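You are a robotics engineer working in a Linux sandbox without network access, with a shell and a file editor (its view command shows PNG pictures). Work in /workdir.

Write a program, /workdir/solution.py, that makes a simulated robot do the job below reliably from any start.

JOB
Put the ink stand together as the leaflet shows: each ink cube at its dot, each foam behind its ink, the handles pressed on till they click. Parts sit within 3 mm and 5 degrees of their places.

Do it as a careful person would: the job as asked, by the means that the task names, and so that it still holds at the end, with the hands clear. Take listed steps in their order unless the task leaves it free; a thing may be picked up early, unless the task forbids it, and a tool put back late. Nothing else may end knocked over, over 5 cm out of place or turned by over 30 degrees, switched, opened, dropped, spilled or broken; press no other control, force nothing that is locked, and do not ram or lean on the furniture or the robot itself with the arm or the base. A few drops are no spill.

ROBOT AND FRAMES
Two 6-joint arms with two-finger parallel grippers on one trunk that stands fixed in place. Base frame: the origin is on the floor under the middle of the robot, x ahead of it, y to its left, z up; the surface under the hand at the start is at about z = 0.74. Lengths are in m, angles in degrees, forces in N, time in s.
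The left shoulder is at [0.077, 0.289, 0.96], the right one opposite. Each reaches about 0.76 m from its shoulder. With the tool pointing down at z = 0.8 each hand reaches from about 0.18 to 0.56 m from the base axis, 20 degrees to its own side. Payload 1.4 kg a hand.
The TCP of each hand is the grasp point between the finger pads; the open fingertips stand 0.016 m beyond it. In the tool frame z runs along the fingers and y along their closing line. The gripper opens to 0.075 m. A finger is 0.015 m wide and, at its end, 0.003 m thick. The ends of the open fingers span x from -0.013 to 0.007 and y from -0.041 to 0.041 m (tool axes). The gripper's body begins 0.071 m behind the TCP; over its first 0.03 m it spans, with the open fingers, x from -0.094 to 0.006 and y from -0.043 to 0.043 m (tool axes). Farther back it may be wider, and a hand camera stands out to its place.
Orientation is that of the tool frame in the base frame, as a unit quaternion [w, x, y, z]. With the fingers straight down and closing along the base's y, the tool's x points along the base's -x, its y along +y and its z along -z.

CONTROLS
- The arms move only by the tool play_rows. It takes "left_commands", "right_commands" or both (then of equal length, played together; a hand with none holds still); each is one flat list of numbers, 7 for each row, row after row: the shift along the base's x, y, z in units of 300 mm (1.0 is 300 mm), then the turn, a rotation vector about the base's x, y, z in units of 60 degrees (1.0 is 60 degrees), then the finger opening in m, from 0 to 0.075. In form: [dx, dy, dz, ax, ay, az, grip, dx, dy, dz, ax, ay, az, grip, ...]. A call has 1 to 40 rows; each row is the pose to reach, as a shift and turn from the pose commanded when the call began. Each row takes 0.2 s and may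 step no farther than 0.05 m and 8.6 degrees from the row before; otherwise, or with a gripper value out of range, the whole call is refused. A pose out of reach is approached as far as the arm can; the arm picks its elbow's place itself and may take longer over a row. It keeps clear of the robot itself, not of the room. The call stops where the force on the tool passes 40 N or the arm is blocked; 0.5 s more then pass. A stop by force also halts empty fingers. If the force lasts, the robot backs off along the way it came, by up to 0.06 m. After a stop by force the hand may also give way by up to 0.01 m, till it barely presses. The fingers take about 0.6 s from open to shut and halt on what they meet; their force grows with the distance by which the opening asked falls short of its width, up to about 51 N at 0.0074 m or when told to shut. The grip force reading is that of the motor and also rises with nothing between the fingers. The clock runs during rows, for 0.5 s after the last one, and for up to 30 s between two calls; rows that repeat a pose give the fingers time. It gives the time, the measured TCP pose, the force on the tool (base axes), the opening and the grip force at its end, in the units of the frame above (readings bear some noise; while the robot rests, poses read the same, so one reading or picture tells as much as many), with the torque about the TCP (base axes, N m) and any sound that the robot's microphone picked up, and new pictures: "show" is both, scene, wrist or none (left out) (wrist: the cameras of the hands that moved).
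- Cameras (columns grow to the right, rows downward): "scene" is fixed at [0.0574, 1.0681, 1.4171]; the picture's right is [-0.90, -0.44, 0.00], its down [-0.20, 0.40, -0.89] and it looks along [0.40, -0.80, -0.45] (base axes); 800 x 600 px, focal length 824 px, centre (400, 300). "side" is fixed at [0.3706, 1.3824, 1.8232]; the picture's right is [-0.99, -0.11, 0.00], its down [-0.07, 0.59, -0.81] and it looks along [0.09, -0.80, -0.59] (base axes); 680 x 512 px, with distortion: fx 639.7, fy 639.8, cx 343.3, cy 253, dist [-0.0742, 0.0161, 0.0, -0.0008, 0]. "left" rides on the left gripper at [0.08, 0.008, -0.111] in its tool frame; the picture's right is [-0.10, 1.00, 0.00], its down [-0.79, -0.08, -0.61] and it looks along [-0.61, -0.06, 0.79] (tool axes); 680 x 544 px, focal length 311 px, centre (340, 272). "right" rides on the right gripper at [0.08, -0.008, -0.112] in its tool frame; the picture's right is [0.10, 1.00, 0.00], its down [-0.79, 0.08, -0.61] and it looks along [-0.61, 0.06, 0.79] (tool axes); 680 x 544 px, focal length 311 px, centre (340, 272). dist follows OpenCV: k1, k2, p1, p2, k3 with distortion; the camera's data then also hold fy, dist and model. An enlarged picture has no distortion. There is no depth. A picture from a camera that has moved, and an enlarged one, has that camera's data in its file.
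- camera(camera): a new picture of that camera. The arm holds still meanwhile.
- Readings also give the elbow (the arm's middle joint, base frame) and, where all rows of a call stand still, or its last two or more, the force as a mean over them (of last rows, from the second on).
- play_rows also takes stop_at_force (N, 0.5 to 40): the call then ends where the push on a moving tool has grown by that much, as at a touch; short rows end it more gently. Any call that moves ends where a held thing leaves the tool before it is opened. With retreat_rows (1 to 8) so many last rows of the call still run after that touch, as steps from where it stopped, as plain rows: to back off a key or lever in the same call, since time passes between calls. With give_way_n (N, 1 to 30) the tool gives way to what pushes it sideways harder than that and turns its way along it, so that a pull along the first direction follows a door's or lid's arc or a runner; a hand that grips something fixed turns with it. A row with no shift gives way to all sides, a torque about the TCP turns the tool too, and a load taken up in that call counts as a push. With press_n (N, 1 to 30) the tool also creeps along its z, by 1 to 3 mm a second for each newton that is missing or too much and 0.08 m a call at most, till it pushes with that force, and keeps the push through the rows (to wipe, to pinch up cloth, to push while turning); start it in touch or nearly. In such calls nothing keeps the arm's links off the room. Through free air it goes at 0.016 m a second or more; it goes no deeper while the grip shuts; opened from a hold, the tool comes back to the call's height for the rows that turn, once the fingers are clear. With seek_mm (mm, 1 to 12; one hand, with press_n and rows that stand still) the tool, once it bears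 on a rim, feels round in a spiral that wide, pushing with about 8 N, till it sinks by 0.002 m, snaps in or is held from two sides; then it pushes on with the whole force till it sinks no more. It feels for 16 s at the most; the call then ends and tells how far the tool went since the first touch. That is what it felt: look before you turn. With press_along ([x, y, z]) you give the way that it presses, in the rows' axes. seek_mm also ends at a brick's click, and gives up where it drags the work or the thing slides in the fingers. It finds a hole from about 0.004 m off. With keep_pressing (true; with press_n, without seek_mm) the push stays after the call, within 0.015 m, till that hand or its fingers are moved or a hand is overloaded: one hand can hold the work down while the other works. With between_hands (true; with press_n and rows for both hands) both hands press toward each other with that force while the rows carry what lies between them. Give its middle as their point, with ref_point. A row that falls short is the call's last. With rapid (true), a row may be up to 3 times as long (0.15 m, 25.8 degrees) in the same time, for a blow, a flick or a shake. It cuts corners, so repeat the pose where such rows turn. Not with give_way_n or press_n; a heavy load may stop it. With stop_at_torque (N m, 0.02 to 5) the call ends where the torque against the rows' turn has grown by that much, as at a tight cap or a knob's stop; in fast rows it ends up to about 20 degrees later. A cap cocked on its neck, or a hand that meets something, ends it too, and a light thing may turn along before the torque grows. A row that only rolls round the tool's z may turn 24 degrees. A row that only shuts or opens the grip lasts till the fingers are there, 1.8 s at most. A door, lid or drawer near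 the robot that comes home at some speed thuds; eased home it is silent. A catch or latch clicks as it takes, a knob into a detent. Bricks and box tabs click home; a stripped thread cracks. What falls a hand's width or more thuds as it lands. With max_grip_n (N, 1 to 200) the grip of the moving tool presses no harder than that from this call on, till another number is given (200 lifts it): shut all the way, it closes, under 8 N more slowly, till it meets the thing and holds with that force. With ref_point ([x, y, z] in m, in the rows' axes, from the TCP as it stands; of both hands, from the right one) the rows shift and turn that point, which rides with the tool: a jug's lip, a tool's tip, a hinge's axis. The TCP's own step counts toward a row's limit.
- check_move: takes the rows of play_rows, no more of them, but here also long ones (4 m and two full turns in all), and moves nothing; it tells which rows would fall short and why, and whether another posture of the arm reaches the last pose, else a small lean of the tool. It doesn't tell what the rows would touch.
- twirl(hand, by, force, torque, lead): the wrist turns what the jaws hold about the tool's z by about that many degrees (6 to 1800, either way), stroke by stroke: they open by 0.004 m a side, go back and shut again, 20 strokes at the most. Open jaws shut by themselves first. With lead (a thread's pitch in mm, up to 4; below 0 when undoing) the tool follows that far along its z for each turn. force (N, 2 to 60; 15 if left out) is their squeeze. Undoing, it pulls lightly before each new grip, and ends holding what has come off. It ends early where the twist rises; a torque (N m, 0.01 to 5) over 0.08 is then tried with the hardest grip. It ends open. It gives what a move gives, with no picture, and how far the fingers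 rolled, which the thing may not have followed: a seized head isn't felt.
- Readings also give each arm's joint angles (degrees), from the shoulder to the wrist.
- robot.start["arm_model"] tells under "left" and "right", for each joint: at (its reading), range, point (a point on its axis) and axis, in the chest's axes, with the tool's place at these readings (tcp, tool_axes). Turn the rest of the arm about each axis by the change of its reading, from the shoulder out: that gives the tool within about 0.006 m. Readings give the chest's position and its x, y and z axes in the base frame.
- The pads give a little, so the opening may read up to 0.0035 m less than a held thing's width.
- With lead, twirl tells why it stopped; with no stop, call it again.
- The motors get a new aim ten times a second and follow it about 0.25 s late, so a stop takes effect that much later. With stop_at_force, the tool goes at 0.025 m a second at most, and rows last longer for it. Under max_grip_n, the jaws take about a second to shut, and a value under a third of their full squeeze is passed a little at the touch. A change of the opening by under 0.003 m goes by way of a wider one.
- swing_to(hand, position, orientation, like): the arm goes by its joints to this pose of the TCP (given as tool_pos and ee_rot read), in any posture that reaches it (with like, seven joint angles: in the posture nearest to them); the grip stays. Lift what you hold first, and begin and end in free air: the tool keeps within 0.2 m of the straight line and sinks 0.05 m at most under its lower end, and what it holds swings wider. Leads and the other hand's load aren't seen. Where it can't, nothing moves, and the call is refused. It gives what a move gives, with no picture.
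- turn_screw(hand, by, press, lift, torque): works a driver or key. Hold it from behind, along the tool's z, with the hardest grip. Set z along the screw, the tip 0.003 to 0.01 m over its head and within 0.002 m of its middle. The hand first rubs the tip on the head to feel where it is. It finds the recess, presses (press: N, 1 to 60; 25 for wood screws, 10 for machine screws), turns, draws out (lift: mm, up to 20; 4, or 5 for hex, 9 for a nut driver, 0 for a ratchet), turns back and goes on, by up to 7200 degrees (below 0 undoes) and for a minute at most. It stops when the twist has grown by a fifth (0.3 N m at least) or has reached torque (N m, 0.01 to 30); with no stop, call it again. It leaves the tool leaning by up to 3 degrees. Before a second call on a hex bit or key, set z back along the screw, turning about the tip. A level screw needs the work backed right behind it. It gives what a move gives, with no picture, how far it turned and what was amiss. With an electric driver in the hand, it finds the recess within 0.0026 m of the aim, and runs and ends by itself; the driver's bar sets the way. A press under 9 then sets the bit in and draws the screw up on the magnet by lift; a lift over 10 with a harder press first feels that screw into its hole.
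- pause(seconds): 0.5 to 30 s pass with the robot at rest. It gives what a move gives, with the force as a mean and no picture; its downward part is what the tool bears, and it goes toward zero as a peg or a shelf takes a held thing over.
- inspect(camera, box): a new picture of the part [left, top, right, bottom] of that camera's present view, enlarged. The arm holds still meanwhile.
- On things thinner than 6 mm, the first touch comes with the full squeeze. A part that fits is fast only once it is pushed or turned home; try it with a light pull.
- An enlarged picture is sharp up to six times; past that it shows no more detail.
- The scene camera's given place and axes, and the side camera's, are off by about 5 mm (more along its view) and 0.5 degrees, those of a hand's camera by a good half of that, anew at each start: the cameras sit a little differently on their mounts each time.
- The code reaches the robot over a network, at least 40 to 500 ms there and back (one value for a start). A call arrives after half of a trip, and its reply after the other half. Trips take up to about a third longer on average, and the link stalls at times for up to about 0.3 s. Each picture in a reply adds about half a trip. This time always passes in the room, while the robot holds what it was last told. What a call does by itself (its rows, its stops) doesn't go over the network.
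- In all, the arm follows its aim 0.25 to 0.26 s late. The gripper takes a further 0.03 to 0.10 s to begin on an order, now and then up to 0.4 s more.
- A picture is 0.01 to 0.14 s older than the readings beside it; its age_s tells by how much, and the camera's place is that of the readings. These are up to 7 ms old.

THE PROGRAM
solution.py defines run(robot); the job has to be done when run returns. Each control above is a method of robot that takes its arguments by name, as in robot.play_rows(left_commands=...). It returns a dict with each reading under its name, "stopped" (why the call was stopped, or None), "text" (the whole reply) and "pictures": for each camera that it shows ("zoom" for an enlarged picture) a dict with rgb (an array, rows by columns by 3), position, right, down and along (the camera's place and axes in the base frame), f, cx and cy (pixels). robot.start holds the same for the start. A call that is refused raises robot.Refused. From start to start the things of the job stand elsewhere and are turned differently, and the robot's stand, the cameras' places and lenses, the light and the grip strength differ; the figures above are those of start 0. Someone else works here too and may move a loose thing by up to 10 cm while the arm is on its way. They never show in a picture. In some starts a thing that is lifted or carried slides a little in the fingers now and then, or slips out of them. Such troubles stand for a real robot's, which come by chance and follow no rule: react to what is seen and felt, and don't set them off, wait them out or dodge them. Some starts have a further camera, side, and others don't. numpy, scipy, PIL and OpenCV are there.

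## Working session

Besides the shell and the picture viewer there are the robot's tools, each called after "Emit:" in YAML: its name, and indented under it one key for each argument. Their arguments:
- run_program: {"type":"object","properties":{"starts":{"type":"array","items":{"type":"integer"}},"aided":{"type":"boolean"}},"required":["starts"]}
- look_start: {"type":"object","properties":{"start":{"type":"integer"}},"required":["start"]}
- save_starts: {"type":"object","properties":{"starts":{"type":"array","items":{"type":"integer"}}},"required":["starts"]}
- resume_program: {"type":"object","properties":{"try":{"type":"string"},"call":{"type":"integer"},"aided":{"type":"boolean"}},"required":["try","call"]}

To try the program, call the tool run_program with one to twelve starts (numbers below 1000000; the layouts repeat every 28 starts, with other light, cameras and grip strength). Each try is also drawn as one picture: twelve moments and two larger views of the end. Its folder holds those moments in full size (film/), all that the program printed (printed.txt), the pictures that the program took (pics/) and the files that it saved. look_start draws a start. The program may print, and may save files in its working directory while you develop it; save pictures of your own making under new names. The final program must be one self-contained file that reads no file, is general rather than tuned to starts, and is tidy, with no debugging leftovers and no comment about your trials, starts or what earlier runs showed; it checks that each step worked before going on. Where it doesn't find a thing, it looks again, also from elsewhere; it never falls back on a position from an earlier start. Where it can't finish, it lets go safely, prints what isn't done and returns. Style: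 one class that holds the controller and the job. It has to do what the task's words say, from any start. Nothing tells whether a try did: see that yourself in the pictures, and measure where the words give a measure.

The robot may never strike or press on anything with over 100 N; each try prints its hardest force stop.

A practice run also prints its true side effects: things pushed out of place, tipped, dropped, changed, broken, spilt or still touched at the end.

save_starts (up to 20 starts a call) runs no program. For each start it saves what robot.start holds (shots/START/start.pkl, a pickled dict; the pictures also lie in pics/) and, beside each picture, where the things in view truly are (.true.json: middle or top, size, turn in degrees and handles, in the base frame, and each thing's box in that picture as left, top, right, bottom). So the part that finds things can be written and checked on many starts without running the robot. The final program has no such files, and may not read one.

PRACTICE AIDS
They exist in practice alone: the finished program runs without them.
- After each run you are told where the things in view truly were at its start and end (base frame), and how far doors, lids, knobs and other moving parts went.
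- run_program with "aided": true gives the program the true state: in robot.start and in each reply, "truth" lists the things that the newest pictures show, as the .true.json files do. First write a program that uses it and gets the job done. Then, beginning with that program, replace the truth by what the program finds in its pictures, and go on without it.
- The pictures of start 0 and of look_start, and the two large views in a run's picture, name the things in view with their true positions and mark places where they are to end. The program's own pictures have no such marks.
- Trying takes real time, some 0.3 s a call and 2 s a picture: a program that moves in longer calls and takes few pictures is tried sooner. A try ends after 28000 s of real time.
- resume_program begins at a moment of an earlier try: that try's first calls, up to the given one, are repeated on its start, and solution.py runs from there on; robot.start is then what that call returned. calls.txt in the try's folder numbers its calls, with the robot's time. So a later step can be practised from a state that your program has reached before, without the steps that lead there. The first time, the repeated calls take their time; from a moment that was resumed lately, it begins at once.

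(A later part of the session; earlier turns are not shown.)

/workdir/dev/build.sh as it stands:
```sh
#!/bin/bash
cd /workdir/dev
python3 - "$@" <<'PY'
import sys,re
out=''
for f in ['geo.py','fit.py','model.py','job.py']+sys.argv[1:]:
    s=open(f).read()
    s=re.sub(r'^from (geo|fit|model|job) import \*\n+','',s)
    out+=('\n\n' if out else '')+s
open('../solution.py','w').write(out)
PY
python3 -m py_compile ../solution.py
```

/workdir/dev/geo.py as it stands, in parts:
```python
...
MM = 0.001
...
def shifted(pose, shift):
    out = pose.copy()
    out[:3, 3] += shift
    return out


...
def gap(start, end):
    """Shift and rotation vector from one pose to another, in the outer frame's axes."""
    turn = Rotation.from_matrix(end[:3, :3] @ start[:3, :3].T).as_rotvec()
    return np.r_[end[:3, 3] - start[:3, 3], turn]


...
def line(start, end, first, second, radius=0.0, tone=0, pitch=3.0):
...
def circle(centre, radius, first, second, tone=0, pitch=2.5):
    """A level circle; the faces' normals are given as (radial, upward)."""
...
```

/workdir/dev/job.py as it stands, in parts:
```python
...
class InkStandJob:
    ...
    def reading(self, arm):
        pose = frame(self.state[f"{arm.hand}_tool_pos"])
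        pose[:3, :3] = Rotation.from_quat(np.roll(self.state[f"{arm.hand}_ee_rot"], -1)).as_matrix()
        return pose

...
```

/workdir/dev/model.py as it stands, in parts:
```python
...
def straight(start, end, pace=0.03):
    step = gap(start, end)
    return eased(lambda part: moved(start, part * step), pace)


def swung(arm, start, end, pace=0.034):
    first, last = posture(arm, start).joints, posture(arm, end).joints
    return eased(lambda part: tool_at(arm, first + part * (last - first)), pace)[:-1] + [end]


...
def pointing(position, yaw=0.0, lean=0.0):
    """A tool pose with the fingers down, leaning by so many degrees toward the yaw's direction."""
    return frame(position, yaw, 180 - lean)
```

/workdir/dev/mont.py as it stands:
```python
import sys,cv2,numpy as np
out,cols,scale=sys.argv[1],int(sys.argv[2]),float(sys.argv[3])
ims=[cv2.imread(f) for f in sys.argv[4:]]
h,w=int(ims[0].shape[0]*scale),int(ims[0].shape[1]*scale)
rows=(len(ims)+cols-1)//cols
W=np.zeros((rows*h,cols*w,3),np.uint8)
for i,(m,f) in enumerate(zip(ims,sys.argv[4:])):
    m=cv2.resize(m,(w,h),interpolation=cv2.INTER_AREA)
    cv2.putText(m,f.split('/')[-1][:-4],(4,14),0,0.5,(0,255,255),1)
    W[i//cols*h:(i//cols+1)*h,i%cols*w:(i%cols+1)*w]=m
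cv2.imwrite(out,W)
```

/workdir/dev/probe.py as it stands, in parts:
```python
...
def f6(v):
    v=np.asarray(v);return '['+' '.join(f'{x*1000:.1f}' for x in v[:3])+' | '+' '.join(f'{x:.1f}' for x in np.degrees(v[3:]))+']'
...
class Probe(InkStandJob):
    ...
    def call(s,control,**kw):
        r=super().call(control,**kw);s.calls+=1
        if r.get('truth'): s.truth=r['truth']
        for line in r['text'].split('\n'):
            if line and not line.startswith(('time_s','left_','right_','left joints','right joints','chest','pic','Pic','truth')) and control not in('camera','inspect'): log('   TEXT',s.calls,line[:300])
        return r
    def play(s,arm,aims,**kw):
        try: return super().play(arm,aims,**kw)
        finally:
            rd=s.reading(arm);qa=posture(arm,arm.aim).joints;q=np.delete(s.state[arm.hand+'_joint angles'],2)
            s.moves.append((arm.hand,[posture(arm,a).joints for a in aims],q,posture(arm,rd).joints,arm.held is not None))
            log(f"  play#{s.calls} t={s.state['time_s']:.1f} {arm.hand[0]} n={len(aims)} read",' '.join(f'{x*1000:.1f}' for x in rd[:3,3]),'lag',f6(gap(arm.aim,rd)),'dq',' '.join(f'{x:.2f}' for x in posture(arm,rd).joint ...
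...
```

View /workdir/runs/009_start8/film.png

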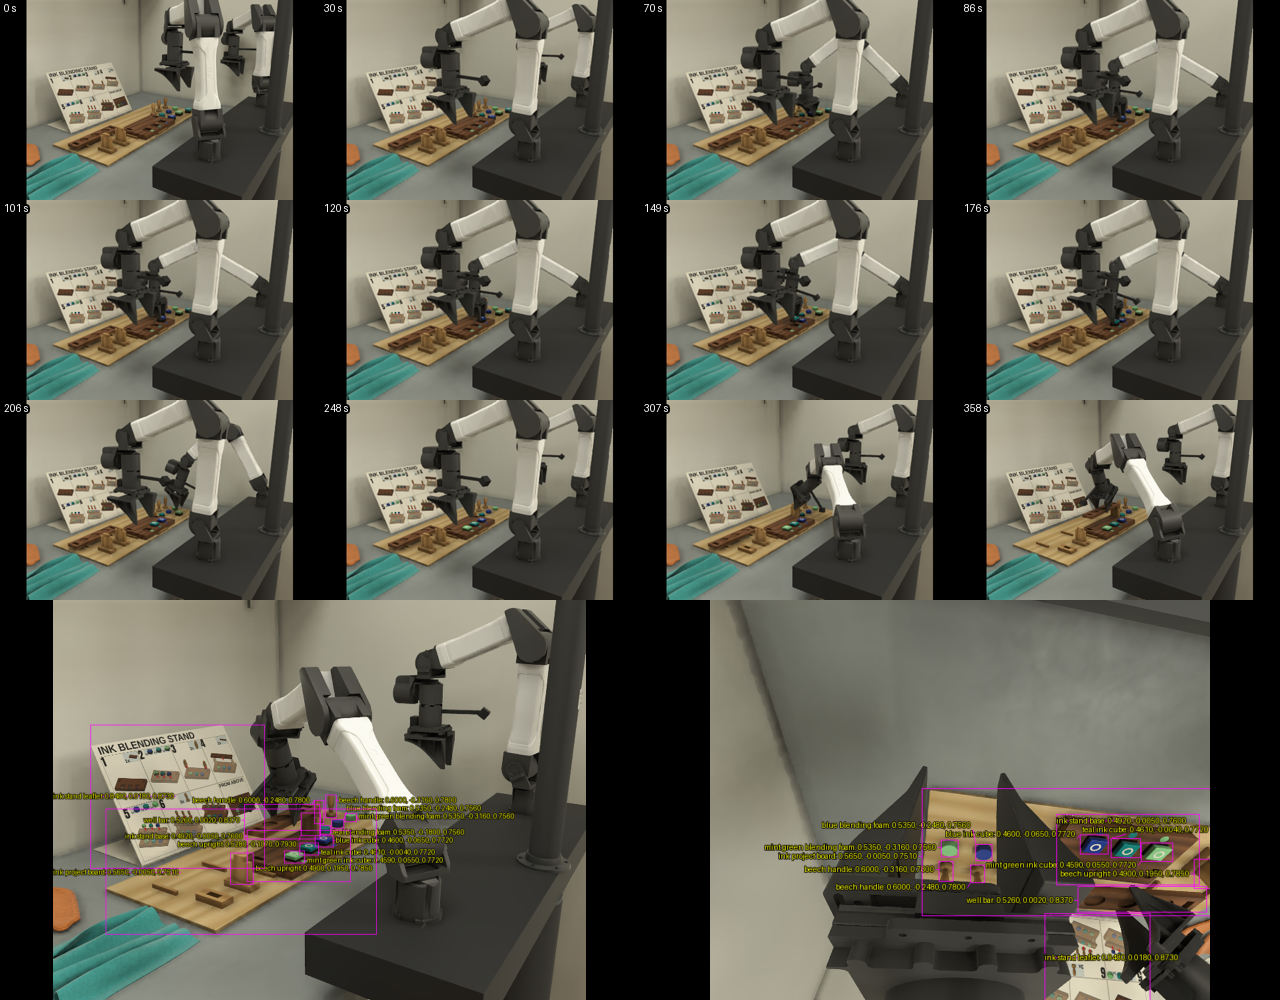

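```bash
cd /workdir; cat > dev/t12.py <<'EOF'
import pickle,sys,numpy as np,cv2
M=pickle.load(open(sys.argv[1]+'/moves.pkl','rb'))
a,b=int(sys.argv[2]),int(sys.argv[3])
W=np.full((960,1200,3),255,np.uint8)
for j in range(6):
    A=np.array([m[1][-1][j] for m in M[a:b]]);Q=np.array([m[2][j] for m in M[a:b]]);c=np.median(A)
    X=np.linspace(30,1180,len(A))
    for g in(-1,0,1): cv2.line(W,(0,80+160*j-int(g*40)),(1200,80+160*j-int(g*40)),(220,220,220))
    for v,col in((A,(0,0,255)),(Q,(255,0,0))):
        P=np.c_[X,80+160*j-np.clip(v-c,-2,2)*40].astype(np.int32);cv2.polylines(W,[P],False,col,1,cv2.LINE_AA)
        for p in P: cv2.circle(W,tuple(p),2,col,-1)
cv2.imwrite('pics/m.png',W)
EOF
python3 dev/t12.py runs/009_start8 14 49
```

```text
(no output)
```

View /workdir/pics/m.png

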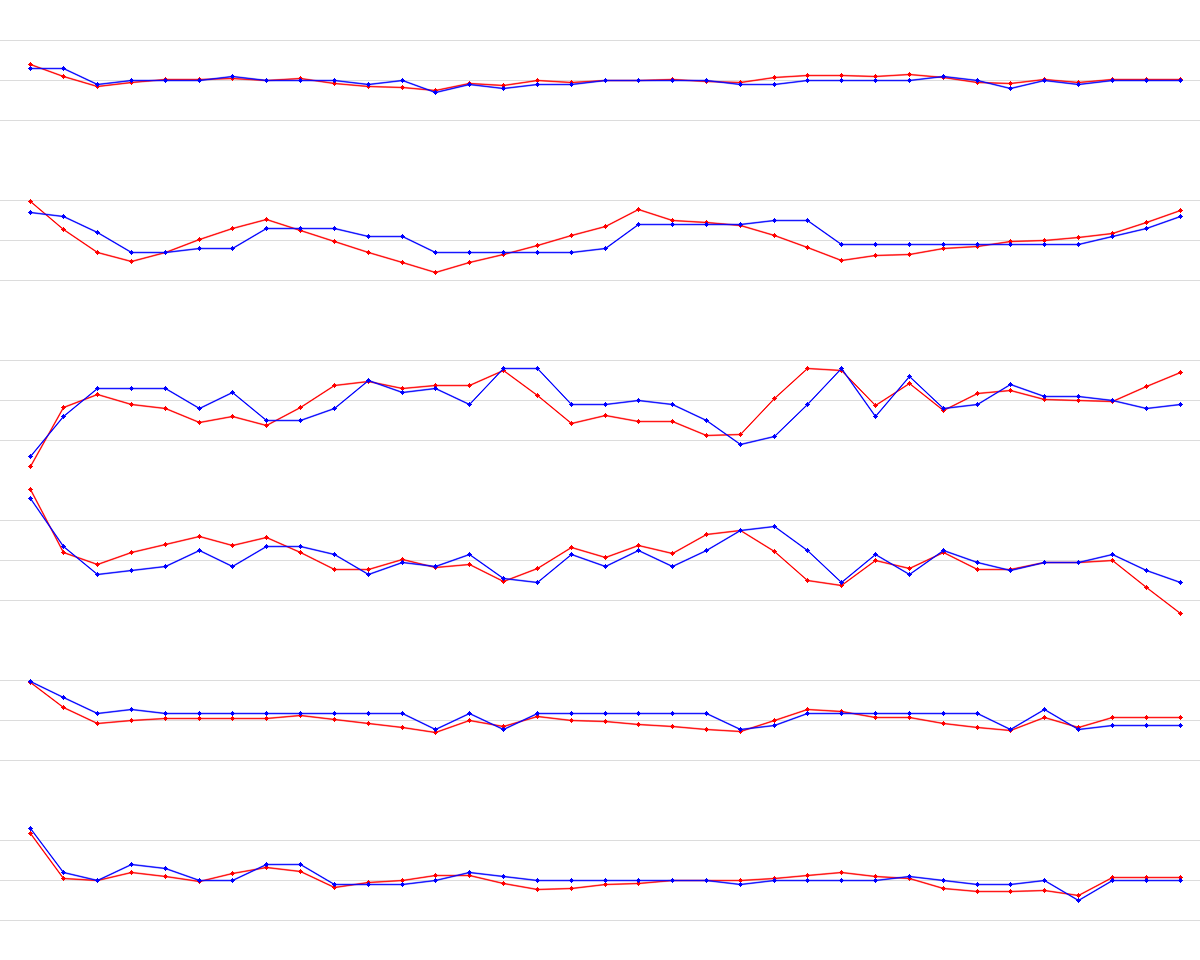

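```bash
cd /workdir/dev; cat > x2.py <<'EOF'
def run(robot):
    j=Probe(robot);a=j.arms[0]
    P=pointing((0.46,-0.1,0.86),0,12)
    j.play(a,swung(a,a.aim,P)+[P])
    def show(tag):
        print(tag,f6(gap(P,j.reading(a))),j.state['right_joint angles'],j.state['right_wrist_force'],file=out)
    out=open('o.txt','w')
    show('arrive')
    for k in range(4): j.call('pause',seconds=1);show('pause')
    for k in range(4): j.play(a,[P]);show('hold1')
    for k in range(2): j.play(a,[P]*10);show('hold10')
    for name,ax in(('y',Y),('x',X),('z',Z)):
        for d in (.5,1,1.5,2,2.5,3,2.5,2,1.5,1,.5,0):
            j.play(a,[shifted(P,d*MM*ax)]*2);show(f'{name}{d}')
    for k in range(6):
        Q=shifted(P,.012*Z)
        j.play(a,straight(P,Q,.01)+straight(Q,P,.004)+[P]);show('redo')
    for k in range(4):
        Q=shifted(P,.012*Z)
        j.play(a,straight(P,Q,.01)+straight(Q,P,.001)+[P]);show('slow')
    for k in range(4):
        Q=shifted(P,.012*Z)
        j.play(a,straight(P,Q,.01)+[Q,P,P]);show('fast')
    out.close()
EOF
./build.sh probe.py x2.py
```

```text
(no output)
```

Emit:
run_program:
  starts: [8]

```text
start 8: the program ran to its end; ended at 100 s after 61 calls; force stops 0; side effects: none; picture: runs/010_start8/film.png
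truly, at the start (base frame, m): beech upright middle [0.49, 0.195, 0.785], turned -90.0 degrees; beech upright middle [0.49, 0.275, 0.785], turned -90.0 degrees; well bar middle [0.605, 0.227, 0.765], turned -90.0 degrees; mint green ink cube middle [0.47, -0.248, 0.76], turned -90.0 degrees; mint green blending foam middle [0.535, -0.316, 0.756], turned -90.0 degrees; teal ink cube middle [0.451, -0.317, 0.76], turned -163.0 degrees; teal blending foam middle [0.535, -0.18, 0.756], turned -90.0 degrees; blue ink cube middle [0.465, -0.164, 0.76], turned -2.0 degrees; blue blending foam middle [0.535, -0.248, 0.756], turned -90.0 degrees; beech handle middle [0.591, -0.181, 0.78], turned 52.0 degrees; beech handle middle [0.6, -0.248, 0.78], turned -90.0 degrees; beech handle middle [0.6, -0.316, 0.78], turned -90.0 degrees; ink stand base middle [0.492, -0.005, 0.76], turned -90.0 degrees; ink project board middle [0.565, -0.005, 0.751], turned -90.0 degrees
truly, at the end (base frame, m): beech upright middle [0.49, 0.195, 0.785], turned -90.0 degrees; beech upright middle [0.49, 0.275, 0.785], turned -90.0 degrees; well bar middle [0.605, 0.227, 0.765], turned -90.0 degrees; mint green ink cube middle [0.47, -0.248, 0.76], turned -90.0 degrees; mint green blending foam middle [0.535, -0.316, 0.756], turned -90.0 degrees; teal ink cube middle [0.451, -0.317, 0.76], turned -163.0 degrees; teal blending foam middle [0.535, -0.18, 0.756], turned -90.0 degrees; blue ink cube middle [0.465, -0.164, 0.76], turned -2.0 degrees; blue blending foam middle [0.535, -0.248, 0.756], turned -90.0 degrees; beech handle middle [0.591, -0.181, 0.78], turned 52.0 degrees; beech handle middle [0.6, -0.248, 0.78], turned -90.0 degrees; beech handle middle [0.6, -0.316, 0.78], turned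 -90.0 degrees; ink stand base middle [0.492, -0.005, 0.76], turned -90.0 degrees; ink project board middle [0.565, -0.005, 0.751], turned -90.0 degrees; ink stand leaflet middle [0.848, 0.018, 0.873], turned -92.0 degrees
```

```bash
cd /workdir; cat runs/010_start8/o.txt | sed 's/, 0.0,//; s/,//g'
```

```text
arrive [-0.6 -1.0 0.8 | 0.1 0.2 -0.2] [25.9 41.2 74.7 53.4 95.1 25.6] [-1.7 -1.0 -0.5]
pause [-0.6 -0.9 0.8 | 0.1 0.2 -0.2] [25.9 41.2 74.7 53.4 95.1 25.6] [-1.4 -1.0 0.4]
pause [-0.5 -0.9 0.8 | 0.1 0.2 -0.2] [25.9 41.2 74.7 53.4 95.1 25.6] [-0.3 -1.0 -0.3]
pause [-0.5 -0.9 0.8 | 0.1 0.2 -0.2] [26.0 41.2 74.7 53.4 95.1 25.6] [-1.6 -0.5 -0.3]
pause [-0.5 -0.9 0.8 | 0.1 0.2 -0.2] [26.0 41.2 74.6 53.4 95.1 25.6] [-1.6 -0.3 0.2]
hold1 [-0.5 -0.8 0.8 | 0.1 0.2 -0.2] [26.0 41.2 74.6 53.4 95.1 25.6] [-0.8 -0.9 -0.3]
hold1 [-0.5 -0.8 0.8 | 0.1 0.2 -0.2] [26.0 41.2 74.6 53.4 95.1 25.6] [-1.9 -1.9 -0.2]
hold1 [-0.4 -0.8 0.8 | 0.1 0.2 -0.2] [26.0 41.2 74.6 53.4 95.1 25.6] [-1.6 -1.0 0.0]
hold1 [-0.4 -0.8 0.8 | 0.1 0.2 -0.2] [26.0 41.3 74.6 53.4 95.1 25.6] [-2.1 -1.2 0.0]
hold10 [-0.4 -0.8 0.8 | 0.1 0.2 -0.2] [26.0 41.3 74.6 53.4 95.1 25.6] [-1.2 -1.3 -0.2]
hold10 [-0.4 -0.7 0.8 | 0.1 0.2 -0.2] [26.0 41.3 74.6 53.4 95.1 25.6] [-1.2 -0.5 0.4]
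y0.5 [-0.6 0.0 1.1 | 0.1 0.2 -0.2] [26.1 41.3 74.6 53.4 95.1 25.7] [-1.4 -0.3 -0.5]
y1 [0.0 1.0 1.3 | 0.1 0.1 -0.2] [26.1 41.5 74.2 53.6 95.1 25.8] [-2.1 -0.7 0.3]
y1.5 [0.0 1.0 1.3 | 0.1 0.1 -0.2] [26.1 41.5 74.2 53.6 95.1 25.8] [-1.3 -1.3 -0.2]
y2 [0.5 2.1 0.9 | 0.1 0.2 -0.2] [26.2 41.7 73.8 53.8 95.1 25.9] [-1.6 -0.9 0.1]
y2.5 [0.5 2.1 0.9 | 0.1 0.2 -0.2] [26.2 41.7 73.8 53.8 95.1 25.9] [-2.5 0.0 0.3]
y3 [0.5 2.1 0.9 | 0.1 0.2 -0.2] [26.2 41.7 73.8 53.8 95.1 25.9] [-1.0 -2.0 0.4]
y2.5 [0.5 2.1 0.9 | 0.1 0.2 -0.2] [26.2 41.7 73.8 53.8 95.1 25.9] [-1.3 0.2 -0.3]
y2 [0.5 2.1 0.9 | 0.1 0.2 -0.2] [26.2 41.7 73.8 53.8 95.1 25.9] [-1.3 -1.3 0.7]
y1.5 [0.3 1.9 0.8 | 0.1 0.2 -0.2] [26.2 41.7 73.9 53.8 95.1 25.9] [-0.1 -0.7 1.1]
y1 [0.2 1.4 0.5 | 0.1 0.3 -0.2] [26.2 41.7 73.9 53.8 95.1 25.9] [0.6 0.5 1.0]
y0.5 [0.2 1.3 0.5 | 0.1 0.3 -0.2] [26.2 41.7 73.9 53.8 95.1 25.9] [0.2 0.2 0.4]
y0 [0.2 0.9 -0.2 | 0.1 0.3 -0.3] [26.1 41.7 74.1 53.7 95.1 25.9] [0.9 2.1 0.0]
x0.5 [0.2 0.9 -0.2 | 0.1 0.3 -0.3] [26.1 41.7 74.1 53.7 95.1 25.9] [1.0 0.6 0.5]
x1 [0.2 0.8 -0.3 | 0.0 0.3 -0.3] [26.1 41.7 74.1 53.7 95.1 25.9] [-0.6 -0.8 0.0]
x1.5 [1.1 0.5 0.3 | 0.1 0.2 -0.3] [26.0 41.8 73.8 53.8 95.1 25.8] [-0.6 -0.1 -0.1]
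x2 [1.1 0.5 0.3 | 0.1 0.2 -0.3] [26.0 41.8 73.8 53.8 95.1 25.8] [-1.0 -0.6 0.0]
x2.5 [2.3 1.2 0.6 | 0.1 0.1 -0.3] [26.0 42.0 73.5 53.8 95.1 25.8] [-1.5 -0.8 0.1]
x3 [2.3 1.2 0.6 | 0.1 0.1 -0.3] [26.0 42.0 73.5 53.8 95.1 25.8] [-1.8 -1.4 -0.1]
x2.5 [2.3 1.2 0.6 | 0.1 0.1 -0.3] [26.0 42.0 73.5 53.8 95.1 25.8] [-2.5 -0.9 -0.1]
x2 [2.3 1.2 0.6 | 0.1 0.1 -0.3] [26.0 42.0 73.5 53.8 95.1 25.8] [-1.2 -1.0 0.0]
x1.5 [2.1 0.5 -0.3 | 0.3 0.1 -0.2] [25.9 41.9 73.8 53.5 95.0 25.6] [5.9 2.5 -0.5]
x1 [0.9 0.7 -1.3 | 0.0 0.3 -0.1] [26.0 42.0 74.0 53.5 95.1 25.6] [1.7 1.5 -0.5]
x0.5 [0.9 0.6 -1.3 | 0.0 0.3 -0.1] [26.0 42.0 74.0 53.5 95.1 25.6] [2.4 1.4 0.6]
x0 [-0.5 -0.1 -2.0 | 0.0 0.4 -0.1] [26.0 41.8 74.4 53.4 95.1 25.6] [0.8 0.7 -0.5]
z0.5 [-0.5 0.0 -1.5 | 0.0 0.4 -0.1] [26.1 41.7 74.4 53.4 95.1 25.6] [2.0 1.3 0.7]
z1 [-0.5 0.0 -1.5 | 0.0 0.4 -0.1] [26.1 41.7 74.5 53.4 95.1 25.6] [2.1 0.9 -0.2]
z1.5 [-0.2 -0.3 -1.6 | 0.0 0.4 -0.1] [26.0 41.7 74.4 53.4 95.1 25.6] [1.1 -0.1 -0.6]
z2 [-0.3 -0.1 -0.5 | 0.0 0.4 -0.1] [26.0 41.7 74.2 53.7 95.1 25.6] [0.0 -0.2 -1.2]
z2.5 [-0.3 -0.1 -0.5 | 0.0 0.4 -0.1] [26.0 41.7 74.2 53.7 95.1 25.6] [-0.2 -0.1 0.1]
z3 [-0.3 -0.1 -0.4 | 0.0 0.4 -0.1] [26.0 41.7 74.2 53.7 95.1 25.6] [-0.2 0.1 -0.7]
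z2.5 [-0.2 -0.1 -0.4 | 0.0 0.4 -0.1] [26.0 41.7 74.2 53.7 95.1 25.6] [-0.1 0.7 -0.5]
z2 [-0.2 -0.1 -0.4 | 0.0 0.4 -0.1] [26.0 41.7 74.2 53.7 95.1 25.6] [0.0 -1.0 -1.0]
z1.5 [-0.1 -0.2 -0.7 | 0.0 0.4 -0.1] [26.0 41.7 74.2 53.6 95.1 25.6] [-2.3 -1.2 -1.0]
z1 [0.0 -0.2 -0.5 | 0.0 0.4 -0.1] [26.0 41.7 74.2 53.6 95.1 25.6] [-0.1 0.2 -0.3]
z0.5 [-0.2 -0.1 -1.2 | 0.0 0.3 -0.1] [26.0 41.7 74.4 53.4 95.1 25.6] [1.0 0.4 -0.5]
z0 [-0.2 -0.1 -1.2 | 0.0 0.3 -0.1] [26.0 41.7 74.4 53.4 95.1 25.6] [0.6 0.6 0.2]
redo [0.3 0.2 0.9 | 0.1 0.1 -0.1] [26.0 41.5 74.2 53.5 95.1 25.6] [0.2 -0.7 1.2]
redo [0.4 0.1 1.2 | 0.1 0.1 -0.1] [26.0 41.4 74.2 53.5 95.1 25.6] [0.3 0.9 0.1]
redo [0.3 0.2 1.2 | 0.2 0.1 -0.1] [26.0 41.4 74.3 53.4 95.1 25.6] [0.1 1.1 1.4]
redo [1.6 0.8 2.6 | 0.2 -0.1 -0.1] [26.0 41.4 74.1 53.5 95.1 25.6] [0.5 0.0 0.2]
redo [0.6 0.3 1.5 | 0.2 0.1 -0.1] [26.0 41.4 74.3 53.5 95.1 25.6] [0.8 0.5 0.7]
redo [0.3 0.1 1.4 | 0.2 0.1 -0.1] [26.0 41.3 74.4 53.4 95.1 25.6] [4.8 1.3 1.2]
slow [0.5 0.2 2.0 | 0.2 0.1 -0.1] [26.0 41.3 74.4 53.5 95.1 25.6] [0.9 -0.2 -0.2]
slow [-0.5 -0.1 0.9 | 0.1 0.1 -0.1] [26.0 41.2 74.7 53.3 95.1 25.6] [-2.3 -0.9 0.0]
slow [0.9 0.3 2.4 | 0.2 0.1 -0.1] [26.0 41.3 74.2 53.5 95.1 25.6] [0.1 -0.6 1.0]
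slow [0.2 0.0 2.5 | 0.2 0.1 -0.1] [26.0 41.2 74.4 53.5 95.1 25.6] [0.0 0.1 0.6]
fast [0.1 -0.1 1.5 | 0.2 0.1 -0.1] [26.0 41.2 74.6 53.3 95.1 25.6] [0.4 0.3 0.8]
fast [-0.9 -0.9 0.2 | 0.1 0.2 -0.1] [25.9 41.2 74.9 53.2 95.1 25.6] [1.2 0.4 0.6]
fast [-0.2 0.5 1.6 | 0.2 0.1 -0.1] [26.1 41.1 74.7 53.2 95.1 25.7] [0.3 0.0 -0.1]
fast [1.6 0.2 2.4 | 0.2 -0.3 -0.1] [25.9 41.2 74.4 53.2 95.1 25.6] [-0.1 0.0 0.2]
```

```bash
cd /workdir; sed -n 1,26p /tmp/l | grep -A3 "upright" | cut -c1-150;  awk '/PLAN/{n++} n>=2' /tmp/l | grep -v "play.* n=2 " | grep -v "moved" | sed 's/ dq .* op / op /' | cut -c1-170 | awk '/PLAN/{n++} n<=2&&/^ \*|PLAN|held/||n>=3'
```

```text
spot upright cpu=3.4
spot bar cpu=7.9
  play#6 t=30.4 r n=14 read 271.6 -330.2 948.1 lag [1.6 -0.7 -1.3 | -0.4 -0.1 0.0] dq 0.13 0.30 -0.01 -0.41 0.38 0.12 op 74.9 F [0.8, -0.2, 0.8] 
  play#7 t=34.3 l n=16 read 463.1 144.7 961.0 lag [-0.2 0.5 1.3 | -0.1 -0.2 -0.3] dq -0.07 -0.36 0.28 -0.18 -0.14 -0.32 op 74.9 F [-0.9, 1.3, -1.0] 
--
spot upright cpu=3.5 
      (507.1 254.2 751.0 | 0.6 0.0 -0.0) 0.65/53 (array([190., 145.,  88.], dtype=float32), 34)
spot bar cpu=7.9 
      (622.2 206.9 759.0 | 0.2 -0.1 -0.0) 0.82/165 (array([126.,  81.,  49.], dtype=float32), 24)
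PLAN right cost 0.19 lean 10 roll -0 turn 0 (1.7 0.0 25.5 | -180.0 -10.0 -180.0)
     held cube [-0.4 0.1 -1.4 | 0.1 0.6 -0.1] (479.9 -26.2 789.9 | 0.6 0.3 0.3)
     held cube [-0.0 -0.1 -0.1 | 0.1 -0.2 -0.5] (479.7 -24.9 776.5 | 0.6 -0.1 -0.1)
 * miss [-0.7 -1.0 -1.5 | 0.1 0.1 -0.3]
     held cube [-0.0 -0.1 0.0 | 0.1 0.0 0.1] (478.8 -25.6 775.9 | 0.8 -0.1 -0.1)
 * miss [0.3 -0.6 -0.9 | 0.1 0.1 -0.4]
     held cube [0.2 0.2 -0.0 | -0.3 0.3 0.3] (479.6 -26.7 773.9 | 0.2 0.1 0.3)
 * miss [-0.6 0.8 1.1 | -0.3 -0.1 0.1]
     held cube [-0.3 -0.0 0.3 | 0.1 -0.2 0.0] (480.0 -25.5 775.5 | 0.4 -0.3 -0.0)
 * miss [-0.9 -0.5 -0.5 | 0.0 0.3 -0.0]
 * left [1.5 1.4 14.4 | 0.3 -0.2 0.0]
 * left [0.8 0.7 10.2 | 0.2 -0.0 0.0]
 * left [1.2 1.1 9.3 | 0.3 -0.2 0.0]
 * left [1.2 -0.1 3.5 | 0.2 -0.0 -0.1]
 * left [0.9 0.2 2.6 | 0.2 -0.2 0.0]
 * left [0.3 1.1 2.2 | 0.2 -0.1 0.2]
     held cube [-0.5 0.0 0.2 | 0.0 -1.0 -0.2] (480.1 -25.1 763.7 | 0.6 -1.2 0.2)
 * in [1.1 0.9 2.7 | 0.2 -1.2 0.2]
 * placed [0.8 0.5 0.4 | -0.9 -0.1 -0.3]
PLAN right cost 0.64 lean 20 roll -0 turn 0 (4.7 0.0 25.7 | -180.0 -20.1 -180.0)
     held cube [-0.0 0.3 -0.8 | -0.0 0.8 -0.4] (479.0 34.7 787.5 | 0.9 1.0 0.4)
     held cube [0.1 -0.2 -0.1 | 0.0 -1.5 0.2] (478.0 32.7 772.5 | 0.3 -1.0 -0.3)
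 * miss [0.7 1.3 2.5 | 0.3 1.0 -0.0]
     held cube [-0.4 -0.8 0.3 | 0.3 1.2 0.0] (478.5 33.9 776.3 | 0.3 1.1 -0.4)
 * miss [0.2 -0.1 -1.3 | 0.4 -1.1 -0.0]
 * left [0.3 1.0 14.1 | -0.2 0.9 0.2]
 * left [-0.2 0.5 9.9 | -0.3 1.0 0.1]
 * left [-0.0 0.1 8.1 | -0.3 1.0 0.1]
     held cube [1.0 0.6 -1.1 | 0.2 -0.9 -0.1] (477.7 34.5 770.1 | 0.3 -0.0 -0.5)
 * in [-0.9 0.7 9.1 | -0.5 -0.0 -0.0]
 * placed [-1.0 0.6 9.1 | -0.5 -0.0 -0.0]
PLAN left cost 4.00 lean 50 roll 0 turn 0 (36.2 -0.0 41.2 | 180.0 -50.0 180.0)
  play#187 t=248.3 r n=28 read 269.1 -331.2 947.2 lag [0.6 -0.5 0.5 | -0.2 0.2 0.0] op 46.4 F [1.4, 0.5, 0.2] 
  play#188 t=252.8 l n=18 read 479.2 270.9 849.5 lag [0.0 -0.3 1.7 | 0.1 -0.2 -0.2] op 31.9 F [0.3, 0.2, 0.8] 
look28 #190 l cpu=0.7 surprise [-2.5 -1.9 -4.5 | 0.5 0.2 -0.1] boa0.91/67 bas0.93/66 hol0.88/96 upr0.79/126 bar0.73/389
  play#191 t=255.3 l n=3 read 481.4 273.0 836.1 lag [-0.2 -0.6 1.6 | 0.0 -0.0 -0.3] op 31.9 F [-0.4, -0.2, 0.5] 
  play#192 t=256.8 l n=4 read 482.0 273.1 808.8 lag [0.4 -0.4 1.3 | 0.0 -0.1 -0.2] op 31.9 F [0.3, -0.2, 0.2] 
look29 #193 l cpu=0.4 surprise [0.1 -1.8 0.1 | -0.1 0.0 -0.1] boa0.64/31 bas0.89/64 hol0.87/51 upr0.91/41 bar0.58/176
  play#202 t=267.4 l n=1 read 480.1 275.1 805.9 lag [-1.9 -0.4 -0.4 | -0.3 0.4 -0.4] op 11.4 F [0.4, -0.2, -0.3] {'max_grip_n': 40}
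  play#203 t=268.6 l n=3 read 480.1 275.1 805.8 lag [-1.9 -0.4 -0.5 | -0.2 0.4 -0.3] op 11.4 F [0.0, -0.7, 0.4] 
  play#204 t=270.1 l n=4 read 477.1 275.1 823.0 lag [-3.0 -0.1 -3.8 | 0.1 0.5 -0.2] op 11.4 F [2.9, -0.6, -1.7] 
  play#205 t=275.6 l n=24 read 515.6 -110.8 839.4 lag [-0.5 0.4 0.5 | 0.3 0.5 -0.1] op 11.4 F [-1.6, 2.9, 0.6] 
look30 #207 l cpu=0.5 surprise [1.1 1.1 -3.4 | 0.4 0.1 -0.1] boa0.86/65 bas0.81/142 cub0.66/11 cub0.14/70!LOST foa0.77/32 foa0.84/43 han0.93/40 han0.97/104 han0.90/39 upr
     held upright [-4.3 -0.5 -3.0 | 0.3 -0.6 -0.3] (546.8 -126.3 786.1 | 0.2 0.1 0.1)
  play#208 t=277.9 l n=3 read 515.6 -112.7 829.5 lag [0.2 -0.2 2.0 | 0.1 0.2 -0.4] op 11.4 F [1.8, -1.7, 0.5] 
look31 #210 l cpu=0.4 surprise [-0.0 0.3 -0.2 | 0.0 0.0 0.1] boa0.91/66 bas0.86/136 cub0.82/11 cub0.18/80!LOST foa0.77/32 foa0.88/47 han0.94/40 han0.95/118 han0.92/39 upr
     held upright [-1.0 0.1 -0.3 | -0.2 -0.3 -0.1] (547.3 -127.8 776.9 | 0.4 -0.3 0.0)
 * miss [-0.9 0.1 -1.9 | -0.0 0.3 0.1]
look32 #219 l cpu=0.4 surprise [-0.7 -0.3 0.0 | -0.0 0.1 -0.1] boa0.94/66 bas0.83/137 cub0.83/12 cub0.22/89!LOST foa0.83/31 foa0.83/48 han0.93/40 han0.97/117 han0.92/39 u
     held upright [-0.8 0.1 -0.5 | -0.1 0.3 -0.0] (545.8 -128.0 776.2 | 0.5 0.4 0.1)
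 * miss [0.6 0.6 -1.2 | -0.1 -0.4 -0.0]
look33 #229 l cpu=0.4 surprise [-0.2 -0.1 0.4 | 0.0 -0.1 -0.1] boa1.00/62 bas0.85/135 cub0.82/11 cub0.18/91!LOST foa0.79/32 foa0.82/48 han0.92/40 han0.96/117 han0.92/39 u
     held upright [0.1 0.0 0.5 | -0.1 -0.4 0.1] (547.2 -127.9 775.3 | 0.5 -0.8 -0.0)
 * miss [-0.5 0.5 -0.3 | 0.0 0.8 0.1]
look34 #239 l cpu=0.4 surprise [-0.6 -0.5 -0.3 | 0.1 0.0 0.0] boa1.00/62 bas0.89/137 cub0.83/12 cub0.27/89!LOST foa0.84/31 foa0.81/49 han0.94/40 han0.95/118 han0.94/39 up
     held upright [-0.3 0.0 -0.0 | -0.0 -0.2 -0.0] (546.2 -127.4 774.2 | 0.5 -0.0 0.1)
 * miss [0.5 0.3 0.8 | -0.1 0.0 -0.0]
  play#248 t=315.7 l n=3 read 516.7 -110.9 824.1 lag [-1.9 0.7 -1.9 | -0.2 0.2 0.0] op 11.4 F [0.7, -1.3, -0.1] 
 * left [0.6 0.1 13.4 | -0.3 -0.3 0.2]
  play#249 t=317.0 l n=3 read 516.2 -110.7 822.3 lag [-2.4 0.9 0.3 | -0.2 0.2 0.0] op 11.4 F [0.6, 0.5, -0.5] 
 * left [0.1 0.4 11.6 | -0.3 -0.3 0.2]
  play#250 t=318.2 l n=3 read 516.5 -111.0 820.6 lag [-2.1 0.6 1.6 | -0.2 0.2 0.0] op 11.4 F [-0.7, -0.2, 0.4] 
 * left [0.4 0.1 9.9 | -0.3 -0.3 0.2]
  play#251 t=319.5 l n=3 read 516.2 -111.2 818.7 lag [-2.4 0.4 2.7 | -0.2 0.2 0.0] op 11.4 F [-0.2, -0.3, 1.2] 
 * left [0.1 -0.1 8.0 | -0.3 -0.3 0.2]
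  play#252 t=320.8 l n=3 read 516.9 -110.7 816.4 lag [-1.7 0.9 3.4 | -0.2 0.2 0.0] op 11.4 F [-5.4, 5.4, 2.0] 
 * left [0.8 0.4 5.7 | -0.3 -0.3 0.2]
  play#253 t=322.0 l n=3 read 517.0 -110.8 816.5 lag [-1.6 0.8 6.5 | -0.1 0.1 -0.1] op 11.4 F [-4.1, 3.4, 2.1] 
 * left [1.0 0.3 5.8 | -0.2 -0.4 0.1]
look35 #255 l cpu=0.4 surprise [-0.0 -0.4 0.6 | -0.1 0.1 -0.1] boa0.98/63 bas0.79/141 cub0.78/9 cub0.30/97!LOST foa0.89/31 foa0.80/50 han0.91/40 han0.94/120 han0.92/40 up
     held upright [0.6 0.1 -0.0 | -0.1 0.0 -0.0] (547.2 -127.1 764.9 | 0.7 -0.3 -0.3)
 * in [0.5 -0.2 5.9 | -0.3 -0.3 0.2]
  play#256 t=323.8 l n=1 read 516.9 -111.1 817.1 lag [-0.3 -0.1 1.4 | 0.1 0.2 0.0] op 11.4 F [1.2, -3.0, 1.6] 
  play#257 t=325.0 l n=1 read 516.5 -110.5 814.7 lag [-0.7 0.5 -1.0 | -0.1 0.2 -0.1] op 26.2 F [0.2, -1.2, -0.1] {'max_grip_n': 200}
  play#258 t=326.6 l n=5 read 516.3 -110.1 852.4 lag [-0.4 0.3 -5.5 | 0.3 0.3 -0.1] op 26.2 F [-1.8, 2.3, -1.8] 
look36 #260 l cpu=0.4 surprise [0.1 0.1 -0.7 | 0.1 0.0 0.0] boa0.81/63 bas0.91/82 cub0.10/40!LOST foa0.81/32 foa0.81/47 han0.92/40 han0.99/103 han0.96/40 upr0.81/125 bar0
 * placed [-0.4 0.1 6.2 | 0.2 0.2 -0.3]
PLAN left cost 6.27 lean 30 roll 7 turn 0 (2.1 -0.7 15.3 | 90.0 -8.0 -150.2)
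  play#261 t=335.6 l n=34 read 611.0 233.1 811.5 lag [1.0 0.1 3.8 | 0.2 -0.5 -0.1] op 73.7 F [-0.1, 0.0, 0.6] 
look37 #263 l cpu=0.9 surprise [6.9 -1.6 1.4 | 0.7 -0.5 0.1] boa0.90/40 bas0.39/63 hol0.87/46 han0.87/11 bar0.87/318
  play#264 t=338.3 l n=3 read 601.1 234.6 791.4 lag [-1.4 0.3 -2.5 | 0.3 0.2 -0.1] op 73.7 F [3.0, -0.2, 0.2] 
  play#265 t=339.6 l n=3 read 603.0 234.5 777.4 lag [0.5 0.2 4.6 | 0.2 -0.5 -0.1] op 73.7 F [-0.8, -0.4, 1.1] 
look38 #266 l cpu=0.2 surprise [-0.2 0.2 -0.1 | 0.1 -0.0 -0.0] boa0.89/27 bas0.28/39 hol0.85/48 bar0.87/167
  play#275 t=350.1 l n=1 read 602.4 234.0 773.8 lag [1.1 -1.1 2.0 | -0.1 -0.2 -0.0] op 54.0 F [9.5, -0.2, 1.0] {'max_grip_n': 40}
  play#276 t=351.4 l n=3 read 602.2 234.9 773.3 lag [0.9 -0.2 1.5 | -0.0 -0.1 -0.1] op 54.0 F [2.9, -0.7, 0.7] 
  play#277 t=352.8 l n=4 read 596.5 234.7 783.7 lag [-5.3 -0.1 -9.3 | 0.2 1.1 -0.1] op 54.0 F [1.5, 0.2, -1.1] 
  play#278 t=357.1 l n=18 read 522.9 3.7 846.8 lag [-2.1 3.5 -7.7 | 0.6 1.2 0.1] op 54.0 F [1.0, 0.7, -1.5] 
LOOK FAILED 39 the left camera doesn't show the stand
TROUBLE the left camera doesn't show the stand
```

```bash
cd /workdir; ls runs/009_start8/pics | tail -8; df -h . | tail -1; python3 dev/mont.py pics/m.png 3 0.66 runs/009_start8/L002_0.jpg runs/009_start8/L006_1.jpg runs/009_start8/L033_1.jpg runs/009_start8/L037_0.jpg runs/009_start8/L038_0.jpg runs/009_start8/pics/279_left.png
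```

```text
300_left.json
300_left.png
314_left.json
314_left.png
315_zoom.json
315_zoom.png
316_zoom.json
316_zoom.png
/dev/vda        252G  1.9G   80G   3% /[ WARN:0@0.022] global loadsave.cpp:275 findDecoder imread_('runs/009_start8/pics/279_left.png'): can't open/read file: check file path/integrity
Traceback (most recent call last):
  File "/workdir/dev/mont.py", line 8, in <module>
    m=cv2.resize(m,(w,h),interpolation=cv2.INTER_AREA)
cv2.error: OpenCV(4.12.0) /io/opencv/modules/imgproc/src/resize.cpp:4208: error: (-215:Assertion failed) !ssize.empty() in function 'resize'
```

View /workdir/pics/m.png

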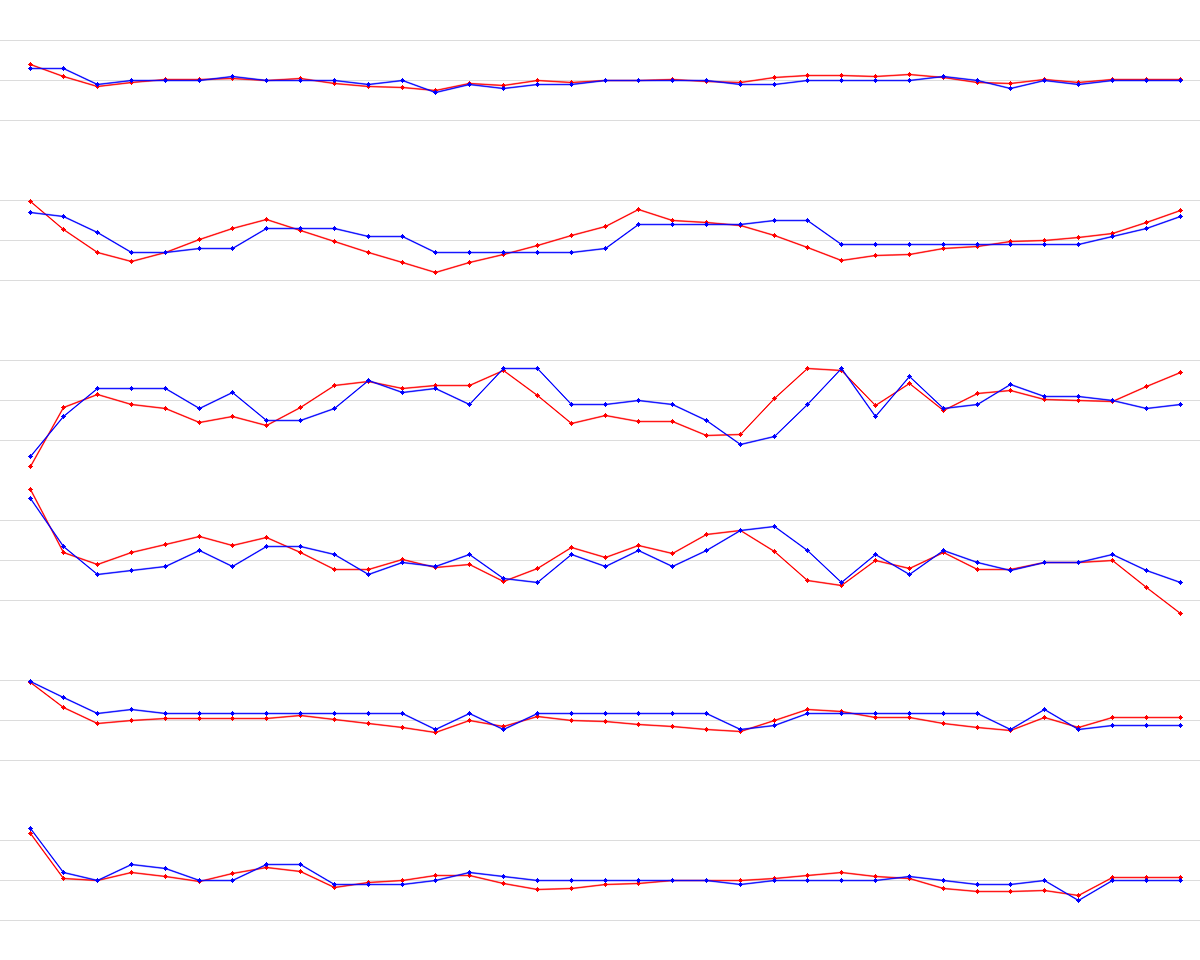

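```bash
cd /workdir; rm pics/m.png; python3 dev/mont.py pics/m.png 3 0.66 runs/009_start8/L002_0.jpg runs/009_start8/L006_1.jpg runs/009_start8/L033_1.jpg runs/009_start8/L037_0.jpg runs/009_start8/L038_0.jpg runs/009_start8/pics/314_left.png
```

```text
(no output)
```

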